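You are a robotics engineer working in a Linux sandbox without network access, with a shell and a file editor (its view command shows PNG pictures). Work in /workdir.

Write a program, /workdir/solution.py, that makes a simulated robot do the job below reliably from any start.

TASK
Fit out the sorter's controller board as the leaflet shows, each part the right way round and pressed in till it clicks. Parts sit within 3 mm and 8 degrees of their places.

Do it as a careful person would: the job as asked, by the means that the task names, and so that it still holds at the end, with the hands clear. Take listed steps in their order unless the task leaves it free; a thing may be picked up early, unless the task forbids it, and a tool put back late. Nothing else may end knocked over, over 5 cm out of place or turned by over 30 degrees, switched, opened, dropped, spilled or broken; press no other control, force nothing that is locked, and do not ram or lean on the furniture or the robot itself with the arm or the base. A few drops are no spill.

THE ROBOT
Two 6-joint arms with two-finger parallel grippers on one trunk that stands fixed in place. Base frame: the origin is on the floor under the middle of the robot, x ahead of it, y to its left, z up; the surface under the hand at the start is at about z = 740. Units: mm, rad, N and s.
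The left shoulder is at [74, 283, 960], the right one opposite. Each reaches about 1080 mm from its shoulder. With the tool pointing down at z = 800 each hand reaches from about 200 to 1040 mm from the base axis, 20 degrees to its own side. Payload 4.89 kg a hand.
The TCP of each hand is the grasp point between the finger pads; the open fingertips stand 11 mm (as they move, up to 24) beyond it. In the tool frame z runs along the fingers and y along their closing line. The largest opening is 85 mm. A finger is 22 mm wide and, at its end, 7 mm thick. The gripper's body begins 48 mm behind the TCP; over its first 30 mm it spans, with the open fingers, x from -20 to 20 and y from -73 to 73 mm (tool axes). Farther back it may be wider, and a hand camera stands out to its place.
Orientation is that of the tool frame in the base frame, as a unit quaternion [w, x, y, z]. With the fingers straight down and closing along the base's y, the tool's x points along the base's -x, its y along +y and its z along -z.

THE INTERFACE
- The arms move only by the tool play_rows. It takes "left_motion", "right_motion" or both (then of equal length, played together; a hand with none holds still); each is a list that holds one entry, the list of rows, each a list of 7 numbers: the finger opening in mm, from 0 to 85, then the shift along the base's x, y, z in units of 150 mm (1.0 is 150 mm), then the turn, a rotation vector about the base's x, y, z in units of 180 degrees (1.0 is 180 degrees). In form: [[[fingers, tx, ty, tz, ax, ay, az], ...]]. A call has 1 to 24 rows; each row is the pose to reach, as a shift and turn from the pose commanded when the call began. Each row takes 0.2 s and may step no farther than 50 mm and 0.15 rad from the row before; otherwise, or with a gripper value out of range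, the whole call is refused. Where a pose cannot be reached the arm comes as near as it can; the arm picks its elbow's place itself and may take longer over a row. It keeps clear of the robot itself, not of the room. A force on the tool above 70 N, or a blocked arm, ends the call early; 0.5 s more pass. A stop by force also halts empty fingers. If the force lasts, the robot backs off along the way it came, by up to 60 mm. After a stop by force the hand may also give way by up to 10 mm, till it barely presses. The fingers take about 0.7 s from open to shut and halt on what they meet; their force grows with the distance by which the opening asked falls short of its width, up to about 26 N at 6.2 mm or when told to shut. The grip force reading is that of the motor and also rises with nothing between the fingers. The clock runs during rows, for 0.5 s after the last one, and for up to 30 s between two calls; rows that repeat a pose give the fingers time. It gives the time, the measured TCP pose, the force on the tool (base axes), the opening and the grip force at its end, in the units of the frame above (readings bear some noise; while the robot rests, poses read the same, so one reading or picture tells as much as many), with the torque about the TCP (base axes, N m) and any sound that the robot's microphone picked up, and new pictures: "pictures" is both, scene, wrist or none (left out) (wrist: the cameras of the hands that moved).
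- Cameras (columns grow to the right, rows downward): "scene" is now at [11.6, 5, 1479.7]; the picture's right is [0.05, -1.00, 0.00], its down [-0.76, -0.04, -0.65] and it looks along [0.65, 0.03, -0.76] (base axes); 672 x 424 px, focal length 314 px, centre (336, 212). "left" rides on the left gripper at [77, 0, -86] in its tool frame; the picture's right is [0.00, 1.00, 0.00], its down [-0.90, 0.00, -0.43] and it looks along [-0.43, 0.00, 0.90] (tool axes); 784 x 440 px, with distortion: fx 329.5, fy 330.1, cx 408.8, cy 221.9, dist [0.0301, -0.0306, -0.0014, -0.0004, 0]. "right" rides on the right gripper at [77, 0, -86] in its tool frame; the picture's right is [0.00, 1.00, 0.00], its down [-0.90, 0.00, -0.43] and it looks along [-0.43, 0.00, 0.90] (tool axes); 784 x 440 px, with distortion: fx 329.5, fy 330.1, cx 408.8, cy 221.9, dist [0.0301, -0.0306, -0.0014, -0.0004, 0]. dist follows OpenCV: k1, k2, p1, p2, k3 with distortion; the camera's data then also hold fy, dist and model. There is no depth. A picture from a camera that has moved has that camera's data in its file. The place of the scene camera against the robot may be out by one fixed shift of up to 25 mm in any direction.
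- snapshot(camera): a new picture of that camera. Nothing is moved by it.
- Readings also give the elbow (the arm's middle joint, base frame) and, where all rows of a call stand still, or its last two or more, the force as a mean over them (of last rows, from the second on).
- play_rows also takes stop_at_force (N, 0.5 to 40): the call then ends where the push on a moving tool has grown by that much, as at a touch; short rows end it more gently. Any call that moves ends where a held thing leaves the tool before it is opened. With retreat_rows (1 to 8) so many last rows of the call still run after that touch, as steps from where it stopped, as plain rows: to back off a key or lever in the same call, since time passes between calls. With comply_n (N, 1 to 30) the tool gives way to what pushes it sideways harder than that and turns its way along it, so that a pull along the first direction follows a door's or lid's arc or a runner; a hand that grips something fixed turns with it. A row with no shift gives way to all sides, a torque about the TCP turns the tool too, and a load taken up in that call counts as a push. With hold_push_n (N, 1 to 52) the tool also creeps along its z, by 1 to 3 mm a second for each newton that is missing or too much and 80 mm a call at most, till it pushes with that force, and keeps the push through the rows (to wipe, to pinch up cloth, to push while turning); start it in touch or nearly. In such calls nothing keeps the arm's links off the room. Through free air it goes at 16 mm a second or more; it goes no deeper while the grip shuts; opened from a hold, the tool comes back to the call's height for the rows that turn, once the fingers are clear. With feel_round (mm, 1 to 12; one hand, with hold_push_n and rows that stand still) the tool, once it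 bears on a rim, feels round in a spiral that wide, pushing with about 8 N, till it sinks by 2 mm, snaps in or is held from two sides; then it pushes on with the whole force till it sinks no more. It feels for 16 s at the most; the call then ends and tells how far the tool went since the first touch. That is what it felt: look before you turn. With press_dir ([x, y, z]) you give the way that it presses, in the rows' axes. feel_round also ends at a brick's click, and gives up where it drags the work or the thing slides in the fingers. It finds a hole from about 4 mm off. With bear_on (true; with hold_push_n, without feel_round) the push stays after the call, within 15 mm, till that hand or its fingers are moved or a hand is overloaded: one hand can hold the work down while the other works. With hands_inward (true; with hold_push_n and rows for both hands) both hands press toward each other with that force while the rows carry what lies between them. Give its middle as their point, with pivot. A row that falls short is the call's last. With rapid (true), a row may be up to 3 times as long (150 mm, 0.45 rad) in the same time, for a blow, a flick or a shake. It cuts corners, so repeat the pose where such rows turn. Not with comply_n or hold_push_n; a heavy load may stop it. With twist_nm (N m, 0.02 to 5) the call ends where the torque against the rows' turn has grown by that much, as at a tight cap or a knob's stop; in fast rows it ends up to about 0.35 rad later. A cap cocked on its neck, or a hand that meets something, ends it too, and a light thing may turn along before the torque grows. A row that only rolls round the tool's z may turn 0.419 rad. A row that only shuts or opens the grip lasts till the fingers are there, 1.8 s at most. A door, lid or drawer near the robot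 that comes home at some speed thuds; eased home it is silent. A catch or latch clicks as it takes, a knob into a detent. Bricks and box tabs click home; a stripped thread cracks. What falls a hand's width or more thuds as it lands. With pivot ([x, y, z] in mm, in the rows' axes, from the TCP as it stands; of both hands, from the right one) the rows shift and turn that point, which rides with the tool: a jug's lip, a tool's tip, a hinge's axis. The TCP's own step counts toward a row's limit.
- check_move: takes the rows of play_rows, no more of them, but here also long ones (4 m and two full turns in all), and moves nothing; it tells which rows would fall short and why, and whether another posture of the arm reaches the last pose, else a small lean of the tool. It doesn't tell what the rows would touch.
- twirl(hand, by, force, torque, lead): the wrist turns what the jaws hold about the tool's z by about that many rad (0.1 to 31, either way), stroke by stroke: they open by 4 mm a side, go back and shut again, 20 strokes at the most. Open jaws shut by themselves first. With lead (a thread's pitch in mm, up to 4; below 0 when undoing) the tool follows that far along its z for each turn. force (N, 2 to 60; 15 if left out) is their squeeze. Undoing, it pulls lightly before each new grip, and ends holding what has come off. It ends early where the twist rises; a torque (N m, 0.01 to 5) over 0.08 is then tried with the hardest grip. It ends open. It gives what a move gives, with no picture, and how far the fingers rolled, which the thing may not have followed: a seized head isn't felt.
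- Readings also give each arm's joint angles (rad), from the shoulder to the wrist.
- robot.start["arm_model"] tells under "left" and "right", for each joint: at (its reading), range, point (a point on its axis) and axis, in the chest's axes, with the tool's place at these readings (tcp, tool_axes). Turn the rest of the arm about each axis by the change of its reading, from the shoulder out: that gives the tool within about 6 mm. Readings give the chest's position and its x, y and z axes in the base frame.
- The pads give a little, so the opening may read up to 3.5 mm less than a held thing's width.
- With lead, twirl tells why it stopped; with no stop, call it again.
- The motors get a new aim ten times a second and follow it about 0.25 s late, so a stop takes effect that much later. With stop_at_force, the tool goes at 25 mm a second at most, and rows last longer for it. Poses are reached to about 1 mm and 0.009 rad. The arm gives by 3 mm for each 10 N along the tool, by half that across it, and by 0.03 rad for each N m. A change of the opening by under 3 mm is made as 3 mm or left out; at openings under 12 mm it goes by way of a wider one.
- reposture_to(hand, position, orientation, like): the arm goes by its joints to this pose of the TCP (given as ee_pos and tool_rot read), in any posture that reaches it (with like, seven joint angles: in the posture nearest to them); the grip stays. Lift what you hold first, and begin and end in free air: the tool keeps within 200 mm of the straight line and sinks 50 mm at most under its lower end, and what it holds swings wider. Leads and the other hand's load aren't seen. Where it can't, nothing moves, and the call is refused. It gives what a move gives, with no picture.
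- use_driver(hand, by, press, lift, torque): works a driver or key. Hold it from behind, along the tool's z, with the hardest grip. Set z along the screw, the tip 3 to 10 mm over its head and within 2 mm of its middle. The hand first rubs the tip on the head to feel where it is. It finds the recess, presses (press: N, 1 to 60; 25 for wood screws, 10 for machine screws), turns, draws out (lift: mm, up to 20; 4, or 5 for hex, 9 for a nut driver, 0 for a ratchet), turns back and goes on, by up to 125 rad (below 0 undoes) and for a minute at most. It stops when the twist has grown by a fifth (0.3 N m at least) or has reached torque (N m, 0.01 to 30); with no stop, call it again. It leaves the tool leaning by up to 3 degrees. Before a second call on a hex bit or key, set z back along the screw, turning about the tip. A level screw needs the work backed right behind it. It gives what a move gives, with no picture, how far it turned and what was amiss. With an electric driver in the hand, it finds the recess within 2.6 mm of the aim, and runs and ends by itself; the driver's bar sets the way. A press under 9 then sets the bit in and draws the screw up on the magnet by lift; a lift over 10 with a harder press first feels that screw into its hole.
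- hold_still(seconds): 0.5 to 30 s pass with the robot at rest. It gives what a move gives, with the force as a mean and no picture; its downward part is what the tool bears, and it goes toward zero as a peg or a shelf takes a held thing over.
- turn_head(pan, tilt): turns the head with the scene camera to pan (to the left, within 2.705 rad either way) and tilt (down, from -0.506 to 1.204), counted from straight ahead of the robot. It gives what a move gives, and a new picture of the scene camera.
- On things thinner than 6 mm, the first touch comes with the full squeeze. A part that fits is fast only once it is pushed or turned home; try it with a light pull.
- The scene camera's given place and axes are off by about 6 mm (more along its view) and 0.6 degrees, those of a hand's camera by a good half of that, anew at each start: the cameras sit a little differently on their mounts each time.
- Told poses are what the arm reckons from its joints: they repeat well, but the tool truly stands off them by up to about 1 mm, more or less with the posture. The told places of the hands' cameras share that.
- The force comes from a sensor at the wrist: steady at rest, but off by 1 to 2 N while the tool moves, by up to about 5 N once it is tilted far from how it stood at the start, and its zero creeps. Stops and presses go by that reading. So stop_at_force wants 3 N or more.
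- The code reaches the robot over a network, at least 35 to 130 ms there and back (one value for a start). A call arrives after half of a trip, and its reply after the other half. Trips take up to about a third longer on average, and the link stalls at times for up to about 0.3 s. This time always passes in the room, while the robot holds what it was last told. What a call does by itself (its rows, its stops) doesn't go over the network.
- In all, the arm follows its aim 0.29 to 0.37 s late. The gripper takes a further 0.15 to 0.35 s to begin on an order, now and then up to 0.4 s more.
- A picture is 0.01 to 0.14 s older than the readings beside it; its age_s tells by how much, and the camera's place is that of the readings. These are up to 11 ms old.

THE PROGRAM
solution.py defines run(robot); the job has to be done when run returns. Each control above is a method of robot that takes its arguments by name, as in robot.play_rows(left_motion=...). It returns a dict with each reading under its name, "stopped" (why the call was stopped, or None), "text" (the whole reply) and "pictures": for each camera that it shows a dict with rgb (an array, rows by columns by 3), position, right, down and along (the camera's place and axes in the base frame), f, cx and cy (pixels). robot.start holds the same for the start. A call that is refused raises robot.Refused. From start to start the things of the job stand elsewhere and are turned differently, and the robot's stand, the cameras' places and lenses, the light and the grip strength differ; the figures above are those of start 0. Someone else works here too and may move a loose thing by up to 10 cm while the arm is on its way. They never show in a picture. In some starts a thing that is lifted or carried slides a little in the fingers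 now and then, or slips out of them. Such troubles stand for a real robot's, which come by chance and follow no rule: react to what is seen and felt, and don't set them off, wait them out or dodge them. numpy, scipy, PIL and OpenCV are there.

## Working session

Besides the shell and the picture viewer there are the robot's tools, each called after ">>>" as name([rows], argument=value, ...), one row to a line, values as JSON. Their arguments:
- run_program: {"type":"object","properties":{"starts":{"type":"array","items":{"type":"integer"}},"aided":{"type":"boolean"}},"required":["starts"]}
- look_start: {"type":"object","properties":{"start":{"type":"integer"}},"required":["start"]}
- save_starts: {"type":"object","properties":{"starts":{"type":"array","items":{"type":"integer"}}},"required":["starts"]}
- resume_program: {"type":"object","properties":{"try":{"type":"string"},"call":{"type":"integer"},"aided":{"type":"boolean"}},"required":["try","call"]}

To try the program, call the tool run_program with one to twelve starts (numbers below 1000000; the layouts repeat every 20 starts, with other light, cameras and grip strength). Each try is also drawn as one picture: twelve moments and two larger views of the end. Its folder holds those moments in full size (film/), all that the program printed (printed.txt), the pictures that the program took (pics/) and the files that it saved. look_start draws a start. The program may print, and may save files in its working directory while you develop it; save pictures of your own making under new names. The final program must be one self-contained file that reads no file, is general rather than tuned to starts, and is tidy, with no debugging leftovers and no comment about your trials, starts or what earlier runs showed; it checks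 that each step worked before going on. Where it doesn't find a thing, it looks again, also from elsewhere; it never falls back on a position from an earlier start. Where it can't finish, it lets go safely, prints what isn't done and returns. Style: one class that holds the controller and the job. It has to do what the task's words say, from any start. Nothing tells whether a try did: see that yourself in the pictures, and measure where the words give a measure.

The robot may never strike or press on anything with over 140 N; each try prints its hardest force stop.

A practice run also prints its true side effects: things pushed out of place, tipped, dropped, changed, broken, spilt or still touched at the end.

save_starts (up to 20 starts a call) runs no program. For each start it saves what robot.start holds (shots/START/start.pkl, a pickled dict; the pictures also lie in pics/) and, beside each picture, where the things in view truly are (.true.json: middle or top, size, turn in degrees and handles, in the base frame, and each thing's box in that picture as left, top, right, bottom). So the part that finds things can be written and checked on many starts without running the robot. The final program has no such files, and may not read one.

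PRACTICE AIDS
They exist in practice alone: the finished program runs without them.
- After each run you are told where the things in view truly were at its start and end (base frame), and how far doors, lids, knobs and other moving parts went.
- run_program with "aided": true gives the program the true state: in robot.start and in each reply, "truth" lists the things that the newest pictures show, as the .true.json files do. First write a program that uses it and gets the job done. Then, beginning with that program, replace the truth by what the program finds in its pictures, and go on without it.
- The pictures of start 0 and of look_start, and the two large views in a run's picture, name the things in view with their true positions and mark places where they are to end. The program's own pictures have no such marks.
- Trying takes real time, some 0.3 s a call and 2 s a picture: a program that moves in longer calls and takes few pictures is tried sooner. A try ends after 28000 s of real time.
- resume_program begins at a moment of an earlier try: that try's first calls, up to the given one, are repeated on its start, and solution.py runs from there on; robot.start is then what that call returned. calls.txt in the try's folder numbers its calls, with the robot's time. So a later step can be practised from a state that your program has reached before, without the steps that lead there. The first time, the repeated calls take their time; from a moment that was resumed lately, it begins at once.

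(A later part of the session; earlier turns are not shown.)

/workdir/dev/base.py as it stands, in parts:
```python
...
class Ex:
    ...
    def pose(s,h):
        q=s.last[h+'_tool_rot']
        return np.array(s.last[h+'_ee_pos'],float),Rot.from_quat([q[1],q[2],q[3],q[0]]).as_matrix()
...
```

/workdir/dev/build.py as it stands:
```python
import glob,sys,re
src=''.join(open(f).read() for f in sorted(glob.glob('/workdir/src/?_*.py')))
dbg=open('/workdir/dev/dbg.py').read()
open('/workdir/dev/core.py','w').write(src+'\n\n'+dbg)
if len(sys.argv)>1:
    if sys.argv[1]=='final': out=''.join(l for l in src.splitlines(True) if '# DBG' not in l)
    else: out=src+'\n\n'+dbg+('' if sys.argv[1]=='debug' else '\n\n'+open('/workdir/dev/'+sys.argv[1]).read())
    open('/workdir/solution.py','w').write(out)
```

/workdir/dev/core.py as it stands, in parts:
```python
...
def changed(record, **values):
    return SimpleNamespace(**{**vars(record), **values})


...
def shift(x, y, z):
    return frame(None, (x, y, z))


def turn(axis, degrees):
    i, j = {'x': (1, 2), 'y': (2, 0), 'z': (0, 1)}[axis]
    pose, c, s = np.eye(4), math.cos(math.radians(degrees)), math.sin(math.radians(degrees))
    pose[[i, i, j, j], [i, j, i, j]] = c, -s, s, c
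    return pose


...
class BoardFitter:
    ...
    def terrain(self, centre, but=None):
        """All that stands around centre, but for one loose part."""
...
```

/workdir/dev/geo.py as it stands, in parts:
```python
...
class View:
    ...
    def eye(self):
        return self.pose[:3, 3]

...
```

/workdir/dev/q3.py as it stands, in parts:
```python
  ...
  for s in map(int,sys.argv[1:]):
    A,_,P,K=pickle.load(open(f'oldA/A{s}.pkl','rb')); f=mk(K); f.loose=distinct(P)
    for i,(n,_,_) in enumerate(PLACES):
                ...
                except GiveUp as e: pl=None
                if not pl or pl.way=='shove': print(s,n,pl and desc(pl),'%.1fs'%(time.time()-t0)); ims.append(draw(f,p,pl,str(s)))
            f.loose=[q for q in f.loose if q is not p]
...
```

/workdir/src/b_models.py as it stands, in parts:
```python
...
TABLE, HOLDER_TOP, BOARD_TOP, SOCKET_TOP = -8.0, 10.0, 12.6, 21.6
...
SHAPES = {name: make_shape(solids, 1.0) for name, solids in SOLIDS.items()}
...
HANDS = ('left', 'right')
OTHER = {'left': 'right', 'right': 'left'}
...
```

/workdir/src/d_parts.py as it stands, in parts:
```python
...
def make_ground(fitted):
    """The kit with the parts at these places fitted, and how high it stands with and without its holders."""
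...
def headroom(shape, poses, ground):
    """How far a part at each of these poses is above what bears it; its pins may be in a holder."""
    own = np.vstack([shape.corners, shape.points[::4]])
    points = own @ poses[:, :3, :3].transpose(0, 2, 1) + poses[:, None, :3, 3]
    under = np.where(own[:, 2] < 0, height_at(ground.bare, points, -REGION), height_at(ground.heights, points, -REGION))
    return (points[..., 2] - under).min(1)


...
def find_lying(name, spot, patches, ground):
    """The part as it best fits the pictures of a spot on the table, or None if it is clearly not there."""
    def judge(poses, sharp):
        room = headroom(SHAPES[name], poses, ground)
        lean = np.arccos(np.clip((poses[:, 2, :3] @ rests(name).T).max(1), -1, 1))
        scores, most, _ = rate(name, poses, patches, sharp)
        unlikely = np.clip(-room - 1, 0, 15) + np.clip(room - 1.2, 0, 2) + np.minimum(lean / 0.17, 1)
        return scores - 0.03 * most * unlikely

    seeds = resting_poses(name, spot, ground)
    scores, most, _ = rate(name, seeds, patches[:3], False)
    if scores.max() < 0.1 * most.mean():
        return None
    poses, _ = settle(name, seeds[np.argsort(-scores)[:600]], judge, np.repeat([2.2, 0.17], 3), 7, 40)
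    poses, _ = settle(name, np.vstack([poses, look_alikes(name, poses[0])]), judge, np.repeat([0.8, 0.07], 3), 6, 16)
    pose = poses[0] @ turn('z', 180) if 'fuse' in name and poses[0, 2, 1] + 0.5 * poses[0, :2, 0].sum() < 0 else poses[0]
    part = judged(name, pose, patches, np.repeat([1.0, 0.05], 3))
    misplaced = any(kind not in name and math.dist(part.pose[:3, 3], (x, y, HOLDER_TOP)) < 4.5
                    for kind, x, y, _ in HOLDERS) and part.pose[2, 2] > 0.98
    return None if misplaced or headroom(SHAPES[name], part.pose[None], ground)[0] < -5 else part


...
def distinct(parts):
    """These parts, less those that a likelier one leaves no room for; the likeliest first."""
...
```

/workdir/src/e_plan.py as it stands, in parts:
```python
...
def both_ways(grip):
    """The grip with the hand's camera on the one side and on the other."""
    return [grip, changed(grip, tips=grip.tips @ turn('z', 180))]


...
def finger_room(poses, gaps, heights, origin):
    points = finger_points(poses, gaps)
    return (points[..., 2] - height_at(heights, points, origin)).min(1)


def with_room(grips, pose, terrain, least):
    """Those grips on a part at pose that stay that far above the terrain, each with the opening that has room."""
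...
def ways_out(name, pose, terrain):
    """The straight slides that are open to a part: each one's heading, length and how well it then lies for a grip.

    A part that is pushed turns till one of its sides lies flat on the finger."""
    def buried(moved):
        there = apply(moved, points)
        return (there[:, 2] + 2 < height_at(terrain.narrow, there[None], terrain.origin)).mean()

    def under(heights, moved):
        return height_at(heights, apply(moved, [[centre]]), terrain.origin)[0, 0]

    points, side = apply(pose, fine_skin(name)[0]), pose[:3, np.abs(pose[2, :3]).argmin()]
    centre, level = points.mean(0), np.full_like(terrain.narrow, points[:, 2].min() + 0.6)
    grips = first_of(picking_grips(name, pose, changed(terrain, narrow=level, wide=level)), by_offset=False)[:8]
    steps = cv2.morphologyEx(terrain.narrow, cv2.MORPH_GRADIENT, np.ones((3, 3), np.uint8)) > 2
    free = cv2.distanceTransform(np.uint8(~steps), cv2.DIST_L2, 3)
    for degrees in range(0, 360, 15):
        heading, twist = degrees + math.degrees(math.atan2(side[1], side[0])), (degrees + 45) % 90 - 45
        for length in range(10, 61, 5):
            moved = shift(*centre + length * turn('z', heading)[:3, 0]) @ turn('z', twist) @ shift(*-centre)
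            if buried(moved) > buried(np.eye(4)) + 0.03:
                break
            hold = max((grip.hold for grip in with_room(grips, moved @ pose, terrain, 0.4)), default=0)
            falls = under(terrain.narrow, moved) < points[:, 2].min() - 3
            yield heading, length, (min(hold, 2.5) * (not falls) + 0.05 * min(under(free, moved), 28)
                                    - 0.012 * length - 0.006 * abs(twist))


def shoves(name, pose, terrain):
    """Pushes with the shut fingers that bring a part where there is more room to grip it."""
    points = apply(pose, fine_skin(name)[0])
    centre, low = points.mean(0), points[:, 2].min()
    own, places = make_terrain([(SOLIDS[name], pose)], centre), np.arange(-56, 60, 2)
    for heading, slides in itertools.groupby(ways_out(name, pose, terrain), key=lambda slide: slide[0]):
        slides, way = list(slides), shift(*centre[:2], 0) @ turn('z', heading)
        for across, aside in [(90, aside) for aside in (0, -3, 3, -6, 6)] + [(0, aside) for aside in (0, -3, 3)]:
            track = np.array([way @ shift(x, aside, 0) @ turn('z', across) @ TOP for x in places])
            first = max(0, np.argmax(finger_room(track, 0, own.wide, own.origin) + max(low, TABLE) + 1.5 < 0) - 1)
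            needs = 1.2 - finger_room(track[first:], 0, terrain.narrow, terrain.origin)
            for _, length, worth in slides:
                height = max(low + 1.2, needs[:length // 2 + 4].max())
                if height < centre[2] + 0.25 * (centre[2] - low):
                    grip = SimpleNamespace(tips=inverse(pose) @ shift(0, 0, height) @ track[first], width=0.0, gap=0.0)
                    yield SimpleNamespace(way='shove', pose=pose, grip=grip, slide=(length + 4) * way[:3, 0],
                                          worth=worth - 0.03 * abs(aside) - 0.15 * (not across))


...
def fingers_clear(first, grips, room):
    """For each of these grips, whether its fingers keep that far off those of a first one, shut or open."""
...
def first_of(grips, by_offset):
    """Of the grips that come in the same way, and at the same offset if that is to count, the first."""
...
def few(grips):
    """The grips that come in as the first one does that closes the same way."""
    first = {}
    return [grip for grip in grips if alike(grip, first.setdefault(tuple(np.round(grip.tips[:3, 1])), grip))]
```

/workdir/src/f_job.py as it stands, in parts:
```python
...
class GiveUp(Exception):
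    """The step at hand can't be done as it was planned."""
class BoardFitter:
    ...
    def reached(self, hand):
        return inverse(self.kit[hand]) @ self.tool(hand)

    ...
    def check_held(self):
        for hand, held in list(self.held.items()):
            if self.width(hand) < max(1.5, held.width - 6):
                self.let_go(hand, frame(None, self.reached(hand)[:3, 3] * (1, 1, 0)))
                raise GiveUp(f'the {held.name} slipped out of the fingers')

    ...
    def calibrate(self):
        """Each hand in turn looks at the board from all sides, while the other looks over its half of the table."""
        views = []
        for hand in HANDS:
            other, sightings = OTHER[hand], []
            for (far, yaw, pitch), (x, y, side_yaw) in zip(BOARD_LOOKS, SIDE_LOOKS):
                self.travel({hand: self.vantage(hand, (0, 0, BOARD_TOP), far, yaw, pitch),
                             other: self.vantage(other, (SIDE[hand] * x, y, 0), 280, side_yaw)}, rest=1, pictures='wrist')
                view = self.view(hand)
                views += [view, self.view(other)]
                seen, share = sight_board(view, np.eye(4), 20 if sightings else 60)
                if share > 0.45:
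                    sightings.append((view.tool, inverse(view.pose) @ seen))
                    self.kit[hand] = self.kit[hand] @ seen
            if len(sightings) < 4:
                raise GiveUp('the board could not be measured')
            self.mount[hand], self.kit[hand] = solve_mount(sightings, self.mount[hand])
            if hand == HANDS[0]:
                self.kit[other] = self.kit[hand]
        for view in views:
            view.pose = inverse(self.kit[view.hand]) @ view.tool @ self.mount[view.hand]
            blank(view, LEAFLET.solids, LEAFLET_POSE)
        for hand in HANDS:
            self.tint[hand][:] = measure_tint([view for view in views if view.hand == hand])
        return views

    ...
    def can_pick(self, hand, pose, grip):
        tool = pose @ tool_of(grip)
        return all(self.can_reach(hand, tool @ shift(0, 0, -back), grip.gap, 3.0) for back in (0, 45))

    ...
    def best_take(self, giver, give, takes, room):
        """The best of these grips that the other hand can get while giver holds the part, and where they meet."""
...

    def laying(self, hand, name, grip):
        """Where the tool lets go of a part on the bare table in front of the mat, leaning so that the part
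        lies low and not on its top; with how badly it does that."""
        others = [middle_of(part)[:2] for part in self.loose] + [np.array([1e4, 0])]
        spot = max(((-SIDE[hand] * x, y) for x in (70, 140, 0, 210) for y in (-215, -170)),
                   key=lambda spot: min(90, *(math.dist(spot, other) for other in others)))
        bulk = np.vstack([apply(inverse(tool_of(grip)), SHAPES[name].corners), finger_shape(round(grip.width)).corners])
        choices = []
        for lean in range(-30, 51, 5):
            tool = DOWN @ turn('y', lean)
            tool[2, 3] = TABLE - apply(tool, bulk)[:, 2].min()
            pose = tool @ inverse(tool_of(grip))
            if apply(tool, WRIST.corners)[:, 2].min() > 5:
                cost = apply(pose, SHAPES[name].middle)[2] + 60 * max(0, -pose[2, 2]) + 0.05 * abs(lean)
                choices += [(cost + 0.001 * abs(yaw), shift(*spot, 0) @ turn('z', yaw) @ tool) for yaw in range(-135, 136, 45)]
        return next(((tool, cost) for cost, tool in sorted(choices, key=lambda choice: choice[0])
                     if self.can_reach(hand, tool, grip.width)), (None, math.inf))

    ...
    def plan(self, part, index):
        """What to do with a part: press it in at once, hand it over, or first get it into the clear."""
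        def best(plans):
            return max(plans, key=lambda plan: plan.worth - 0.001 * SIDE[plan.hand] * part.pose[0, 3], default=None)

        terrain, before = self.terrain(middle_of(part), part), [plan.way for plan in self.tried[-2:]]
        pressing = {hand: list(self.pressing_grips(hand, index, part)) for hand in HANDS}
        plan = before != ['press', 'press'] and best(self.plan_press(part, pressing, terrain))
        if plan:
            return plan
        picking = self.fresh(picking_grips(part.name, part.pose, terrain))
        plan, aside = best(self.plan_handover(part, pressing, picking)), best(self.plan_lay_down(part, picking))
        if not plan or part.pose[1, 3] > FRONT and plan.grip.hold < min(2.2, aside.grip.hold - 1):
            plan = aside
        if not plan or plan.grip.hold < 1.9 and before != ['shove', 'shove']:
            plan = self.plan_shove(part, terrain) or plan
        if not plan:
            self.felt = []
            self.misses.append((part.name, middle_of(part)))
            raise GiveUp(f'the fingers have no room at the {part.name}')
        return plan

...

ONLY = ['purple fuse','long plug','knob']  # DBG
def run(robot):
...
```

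View /workdir/pics/a.png

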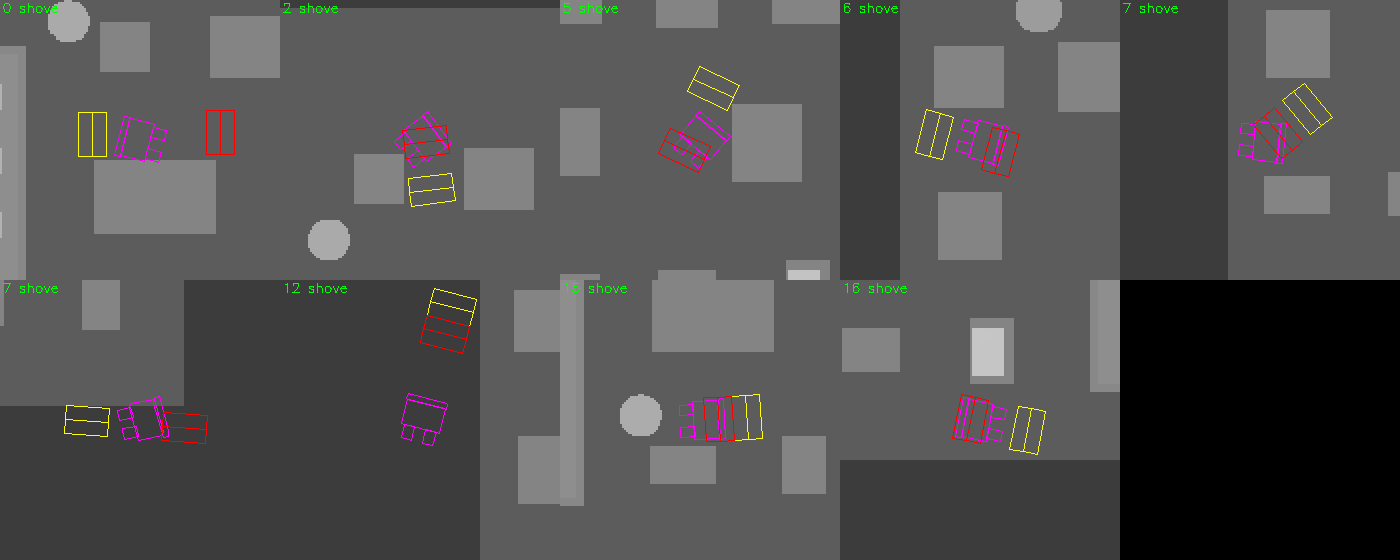

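```bash
cd /workdir; python - <<'E'
p='src/d_parts.py'; s=open(p).read()
old="    return None if misplaced or headroom(SHAPES[name], part.pose[None], ground)[0] < -5 else part\n"
new="""    sunk = -headroom(SHAPES[name], part.pose[None], ground)[0]
    return None if misplaced or sunk > 5 else changed(part, pose=shift(0, 0, sunk * (0 < sunk < 2.5)) @ part.pose)
"""
assert old in s; s=s.replace(old,new); open(p,'w').write(s)
p='src/e_plan.py'; s=open(p).read()
old=s[s.index("        for length in range(10, 61, 5):"):s.index("def shoves(")]
new='''        way, aside = shift(*centre) @ turn('z', heading), 0
        for length in range(5, 61, 5):
            turned = turn('z', twist * min(1, length / 20) - heading) @ shift(*-centre)
            aside = next((y for y in aside + np.array([0, -1.3, 1.3, -2.6, 2.6])
                          if buried(way @ shift(length, y, 0) @ turned) < buried(np.eye(4)) + 0.02), math.inf)
            if abs(aside) > 6:
                break
            moved = way @ shift(length, aside, 0) @ turned
            hold = max((grip.hold for grip in with_room(grips, moved @ pose, terrain, 0.4)), default=0)
            falls = under(terrain.narrow, moved) < points[:, 2].min() - 3
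            yield heading, length, (min(hold, 2.5) * (not falls) + 0.05 * min(under(free, moved), 28)
                                    - 0.012 * length - 0.006 * abs(twist) - 0.05 * abs(aside))


'''
s=s.replace(old,new)
s=s.replace('"""The straight slides that are open to a part: each one\'s heading, length and how well it then lies for a grip.\n\n    A part that is pushed turns till one of its sides lies flat on the finger."""','"""The slides that are open to a part: each one\'s heading, length and how well it then lies for a grip.\n\n    A part that is pushed turns till one of its sides lies flat on the finger, and gives way to walls."""')
open(p,'w').write(s)
E
python dev/build.py; cd dev; python - <<'E'
s=open('q3.py').read()
s=s.replace("f.loose=distinct(P)","f.loose=distinct(P); G=make_ground([])\n    for p in f.loose:\n        k=-headroom(SHAPES[p.name],p.pose[None],G)[0]; p.sunk=k; p.pose=shift(0,0,k*(0<k<2.5))@p.pose")
s=s.replace("if not pl or pl.way=='shove': print(s,n,","if not pl or pl.way in('shove','lay down'): print(s,n,'%.1f'%p.sunk,")
open('q3.py','w').write(s)
E
export OMP_NUM_THREADS=1; python q3.py $(seq 0 19)
```

```text
0 purple fuse 0.5 shove [64.  1.  0.] w2.8 [168.5  41.    1.2] 0.8s
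1 yellow fuse -0.1 lay down left h3.1 lean0 gap30 room0.8 [0.  2.1 8.4] c[1. 0. 0.] 0.3s
1 purple fuse 0.9 lay down right h3.5 lean0 gap30 room0.6 [0.  2.2 9.9] c[1. 0. 0.] 0.3s
2 yellow fuse 0.2 lay down left h3.6 lean1 gap30 room0.4 [0.  2.3 7. ] c[1. 0. 0.] 0.3s
2 purple fuse -0.3 shove [-3. 24.  0.] w3.5 [211.1  79.4   1.5] 0.8s
3 yellow fuse 0.4 lay down left h3.5 lean2 gap30 room0.6 [ 0.  -1.9  6.9] c[-1. -0.  0.] 0.4s
5 yellow fuse 0.1 shove [-14. -31.   0.] w3.2 [-232.2   37.     1.2] 0.8s
6 yellow fuse -0.4 shove [33. -9.  0.] w3.2 [-322.4   55.8    1.6] 0.9s
7 red fuse 0.3 shove [49. -3.  0.] w0.5 [ 297.8 -127.4   -6.5] 0.9s
7 purple fuse 0.0 lay down right h3.1 lean0 gap30 room0.7 [ 0.   2.5 15.9] c[-1. -0. -0.] 0.3s
8 purple fuse 0.9 lay down right h3.3 lean0 gap30 room0.6 [ 0.  -1.6  2.4] c[1. 0. 0.] 0.3s
9 yellow fuse 0.9 lay down left h3.6 lean0 gap30 room0.7 [0.  1.9 5.4] c[1. 0. 0.] 0.5s
9 purple fuse -0.3 lay down right h3.6 lean0 gap30 room0.9 [ 0.  -1.9  5.4] c[-1. -0.  0.] 0.5s
10 yellow fuse 0.2 lay down left h3.2 lean0 gap30 room0.7 [ 0.  -2.   5.4] c[1. 0. 0.] 0.4s
10 purple fuse 0.1 lay down right h3.3 lean0 gap30 room1.9 [ 0.  -0.7  5.5] c[1. 0. 0.] 0.4s
11 red fuse -0.4 lay down right h3.5 lean1 gap30 room1.0 [0.  2.  8.4] c[1. 0. 0.] 0.4s
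12 yellow fuse 1.3 shove [-2. -9.  0.] w3.6 [-353.7   91.6   -6.7] 1.1s
13 yellow fuse -0.3 lay down left h3.2 lean0 gap30 room1.0 [ 0.  -1.9  5.4] c[1. 0. 0.] 0.4s
14 purple fuse 0.9 lay down right h3.2 lean1 gap30 room2.0 [0.  0.5 5.5] c[1. 0. 0.] 0.5s
15 yellow fuse 0.2 lay down left h3.4 lean3 gap30 room0.7 [0.  1.4 5.4] c[1. 0. 0.] 0.4s
15 red fuse 0.6 lay down right h3.0 lean0 gap30 room0.9 [ 0.  -1.  11.5] c[1. 0. 0.] 0.3s
15 purple fuse -0.2 shove [ 5. -8.  0.] w2.1 [182.6 -20.9   2.2] 0.8s
16 yellow fuse 0.3 shove [-28.   6.   0.] w3.3 [-166.9 -104.9    1.2] 1.0s
16 red fuse 0.9 lay down right h3.2 lean0 gap30 room0.6 [ 0.  -1.9  5.4] c[1. 0. 0.] 0.4s
17 yellow fuse 1.1 lay down left h2.7 lean4 gap30 room0.5 [ 0.  -1.9 17.4] c[1. 0. 0.] 0.4s
17 purple fuse -0.2 lay down right h2.7 lean0 gap30 room1.4 [ 0.   1.9 17.4] c[-1. -0. -0.] 0.3s
18 purple fuse 0.7 lay down right h2.2 lean0 gap25 room0.9 [ 0.  -0.7  5.5] c[1. 0. 0.] 0.3s
19 yellow fuse 1.0 lay down left h3.3 lean2 gap30 room0.9 [0.  1.3 5.4] c[1. 0. 0.] 0.4s
19 red fuse -0.2 lay down right h3.2 lean1 gap30 room0.8 [ 0.  -1.9  5.4] c[1. 0. 0.] 0.4s
```

View /workdir/pics/a.png

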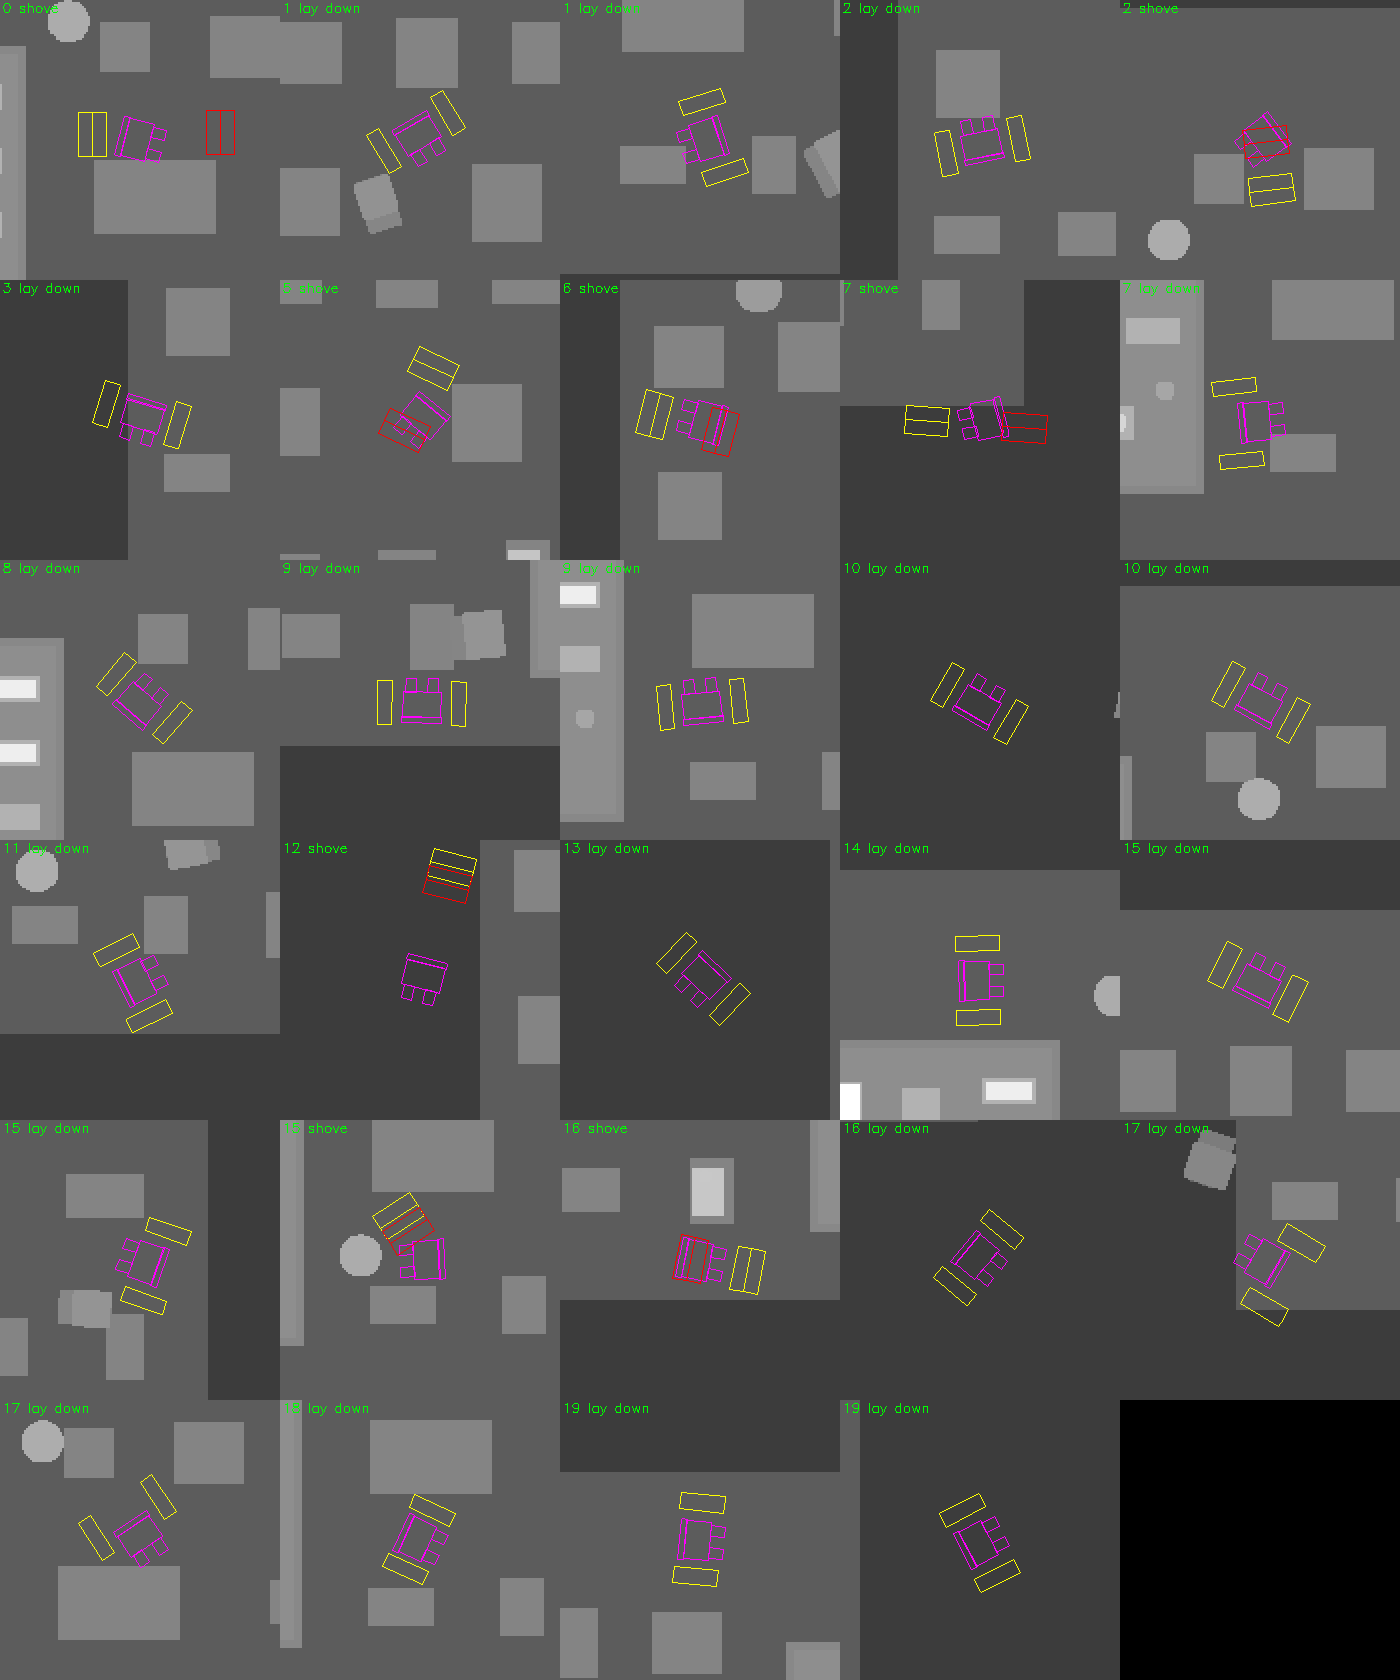

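```bash
cd /workdir; python - <<'E'
p='src/e_plan.py'; s=open(p).read()
old="first = max(0, np.argmax(finger_room(track, 0, own.wide, own.origin) + max(low, TABLE) + 1.5 < 0) - 1)"
new="first = max(0, np.argmax(finger_room(track, 0, own.narrow, own.origin) + max(low, TABLE) + 1.5 < 0) - 2)"
assert old in s; s=s.replace(old,new); open(p,'w').write(s)
p='src/f_job.py'; s=open(p).read()
old=s[s.index("        for hand in HANDS:\n            takes, best = few("):s.index("    def laying(")]
new='''        for hand in HANDS:
            takes, best = few(pressing[OTHER[hand]]), -math.inf
            for grip in first_of(picking, by_offset=True) if takes else []:
                firm = grip.hold + min(grip.hold, 3.2)
                if firm + 1.5 * takes[0].hold + 0.2 < best:
                    break
                gives = [give for give in both_ways(grip)
                         if -0.35 < give.tips[2, 2] < 0.6 and self.can_pick(hand, part.pose, give)]
                clear = list(itertools.compress(takes, fingers_clear(grip, takes, 2.5))) if gives else []
                for give in gives if clear else []:
                    worth = firm + 0.3 * (give.tips[2, 0] < 0)
                    take = worth + 1.5 * clear[0].hold > best and self.best_take(hand, give, clear, 2.5)[0]
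                    if take:
                        best = max(best, worth + 1.5 * take.hold)
                        yield SimpleNamespace(way='hand over', hand=hand, pose=part.pose, grip=give, take=take,
                                              worth=worth + 1.5 * take.hold)

'''
s=s.replace(old,new)
s=s.replace("plan.grip.hold < min(2.2, aside.grip.hold - 1)","plan.grip.hold < min(1.9, aside.grip.hold - 1)")
open(p,'w').write(s)
E
python dev/build.py; cd dev; sed -i "s/if not pl or pl.way in('shove','lay down'): print(s,n,'%.1f'%p.sunk,/if pl and pl.way=='shove': print([(round(g.hold,1),np.round(g.tips[:3,1]).tolist(),round(g.room,1),round(g.gap)) for g in picking_grips(n,p.pose,f.terrain(middle_of(p),p))[:2]])\n                if pl and pl.way=='hand over' and s<4: print(s,n,desc(pl))\n                if not pl or pl.way in('shove','lay down'): print(s,n,'%.1f'%p.sunk,/" q3.py; export OMP_NUM_THREADS=1; python q3.py $(seq 0 19)
```

```text
0 yellow fuse hand over left h3.1 lean1 gap29 room0.4 [ 0.  -2.1 -3.5] c[1. 0. 0.] take 4.1 [-0.  0. 11.] c[0. 1. 0.] lean0
0 red fuse hand over right h2.3 lean1 gap29 room0.6 [ 0.  -1.1 -5.1] c[1. 0. 0.] take 4.3 [-0.  0. 10.] c[0. 1. 0.] lean0
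[]
0 purple fuse 0.5 shove [64.  1.  0.] w2.8 [168.5  41.    1.2] 1.0s
1 yellow fuse -0.1 lay down left h3.1 lean0 gap30 room0.8 [0.  2.1 8.4] c[1. 0. 0.] 0.3s
1 red fuse hand over right h2.6 lean0 gap29 room0.9 [ 0.   0.9 -5.1] c[-1. -0. -0.] take 4.3 [-0.  0. 10.] c[0. 1. 0.] lean0
1 purple fuse 0.9 lay down right h3.5 lean0 gap30 room0.6 [0.  2.2 9.9] c[1. 0. 0.] 0.3s
2 yellow fuse 0.2 lay down left h3.6 lean1 gap30 room0.4 [0.  2.3 7. ] c[1. 0. 0.] 0.3s
2 red fuse hand over right h2.9 lean1 gap29 room0.5 [ 0.   2.3 -2. ] c[-1. -0. -0.] take 3.8 [-0.  0. 12.] c[0. 1. 0.] lean0
[]
2 purple fuse -0.3 shove [-3. 24.  0.] w3.5 [211.1  79.4   1.5] 1.0s
3 yellow fuse 0.4 lay down left h3.5 lean2 gap30 room0.6 [ 0.  -1.9  6.9] c[-1. -0.  0.] 0.4s
3 red fuse hand over right h3.0 lean1 gap29 room0.6 [ 0.  -1.3 -3.6] c[1. 0. 0.] take 4.1 [-0.  0. 11.] c[0. 1. 0.] lean0
[(np.float64(1.3), [1.0, 0.0, 0.0], np.float32(0.9), 24)]
5 yellow fuse 0.1 shove [-14. -31.   0.] w3.2 [-233.    35.2    1.2] 1.1s
[]
6 yellow fuse -0.4 shove [33. -9.  0.] w3.2 [-322.4   55.8    1.6] 1.1s
[]
7 red fuse 0.3 shove [49. -3.  0.] w0.5 [ 297.8 -127.4   -6.5] 1.0s
7 purple fuse 0.0 lay down right h3.1 lean0 gap30 room0.7 [ 0.   2.5 15.9] c[-1. -0. -0.] 0.3s
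8 purple fuse 0.9 lay down right h3.3 lean0 gap30 room0.6 [ 0.  -1.6  2.4] c[1. 0. 0.] 0.3s
9 yellow fuse 0.9 lay down left h3.6 lean0 gap30 room0.7 [0.  1.9 5.4] c[1. 0. 0.] 0.4s
9 purple fuse -0.3 lay down right h3.6 lean0 gap30 room0.9 [ 0.  -1.9  5.4] c[-1. -0.  0.] 0.4s
11 red fuse -0.4 lay down right h3.5 lean1 gap30 room1.0 [0.  2.  8.4] c[1. 0. 0.] 0.4s
15 red fuse 0.6 lay down right h3.0 lean0 gap30 room0.9 [ 0.  -1.  11.5] c[1. 0. 0.] 0.3s
[]
15 purple fuse -0.2 shove [ 5. -8.  0.] w2.1 [182.6 -20.9   2.2] 1.0s
[]
16 yellow fuse 0.3 shove [-28.   6.   0.] w3.3 [-166.9 -104.9    1.2] 1.2s
16 red fuse 0.9 lay down right h3.2 lean0 gap30 room0.6 [ 0.  -1.9  5.4] c[1. 0. 0.] 0.3s
[(np.float64(2.7), [1.0, 0.0, 0.0], np.float32(0.5), 30), (np.float64(2.7), [1.0, 0.0, 0.0], np.float32(0.5), 30)]
17 yellow fuse 1.1 shove [12. -7.  0.] w3.2 [-347.6  -82.7    1.2] 1.2s
17 purple fuse -0.2 lay down right h2.7 lean0 gap30 room1.4 [ 0.   1.9 17.4] c[-1. -0. -0.] 0.3s
18 purple fuse 0.7 lay down right h2.2 lean0 gap25 room0.9 [ 0.  -0.7  5.5] c[1. 0. 0.] 0.3s
```

```bash
cd /workdir; python - <<'E'
p='src/f_job.py'; s=open(p).read()
s=s.replace("min(grip.hold, 3.2)","min(grip.hold, 2.9)").replace("min(1.9, aside.grip.hold - 1)","min(1.9, aside.grip.hold - 0.5)")
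s=s.replace("ONLY = ['purple fuse','long plug','knob']  # DBG","ONLY = []  # DBG")
s=s.replace("""                raise GiveUp(f'the {held.name} slipped""","""                dbg('  SLIP at', np.round(self.reached(hand)[:3, 3]), 't', self.reply['clock'])  # DBG
                raise GiveUp(f'the {held.name} slipped""")
open(p,'w').write(s)
E
python dev/build.py debug; free -m; df -h . | tail -1
```

```text
               total        used        free      shared  buff/cache   available
Mem:            3984         351        3463          13         397        3632
Swap:              0           0           0
/dev/vda        252G  3.6G   78G   5% /
```

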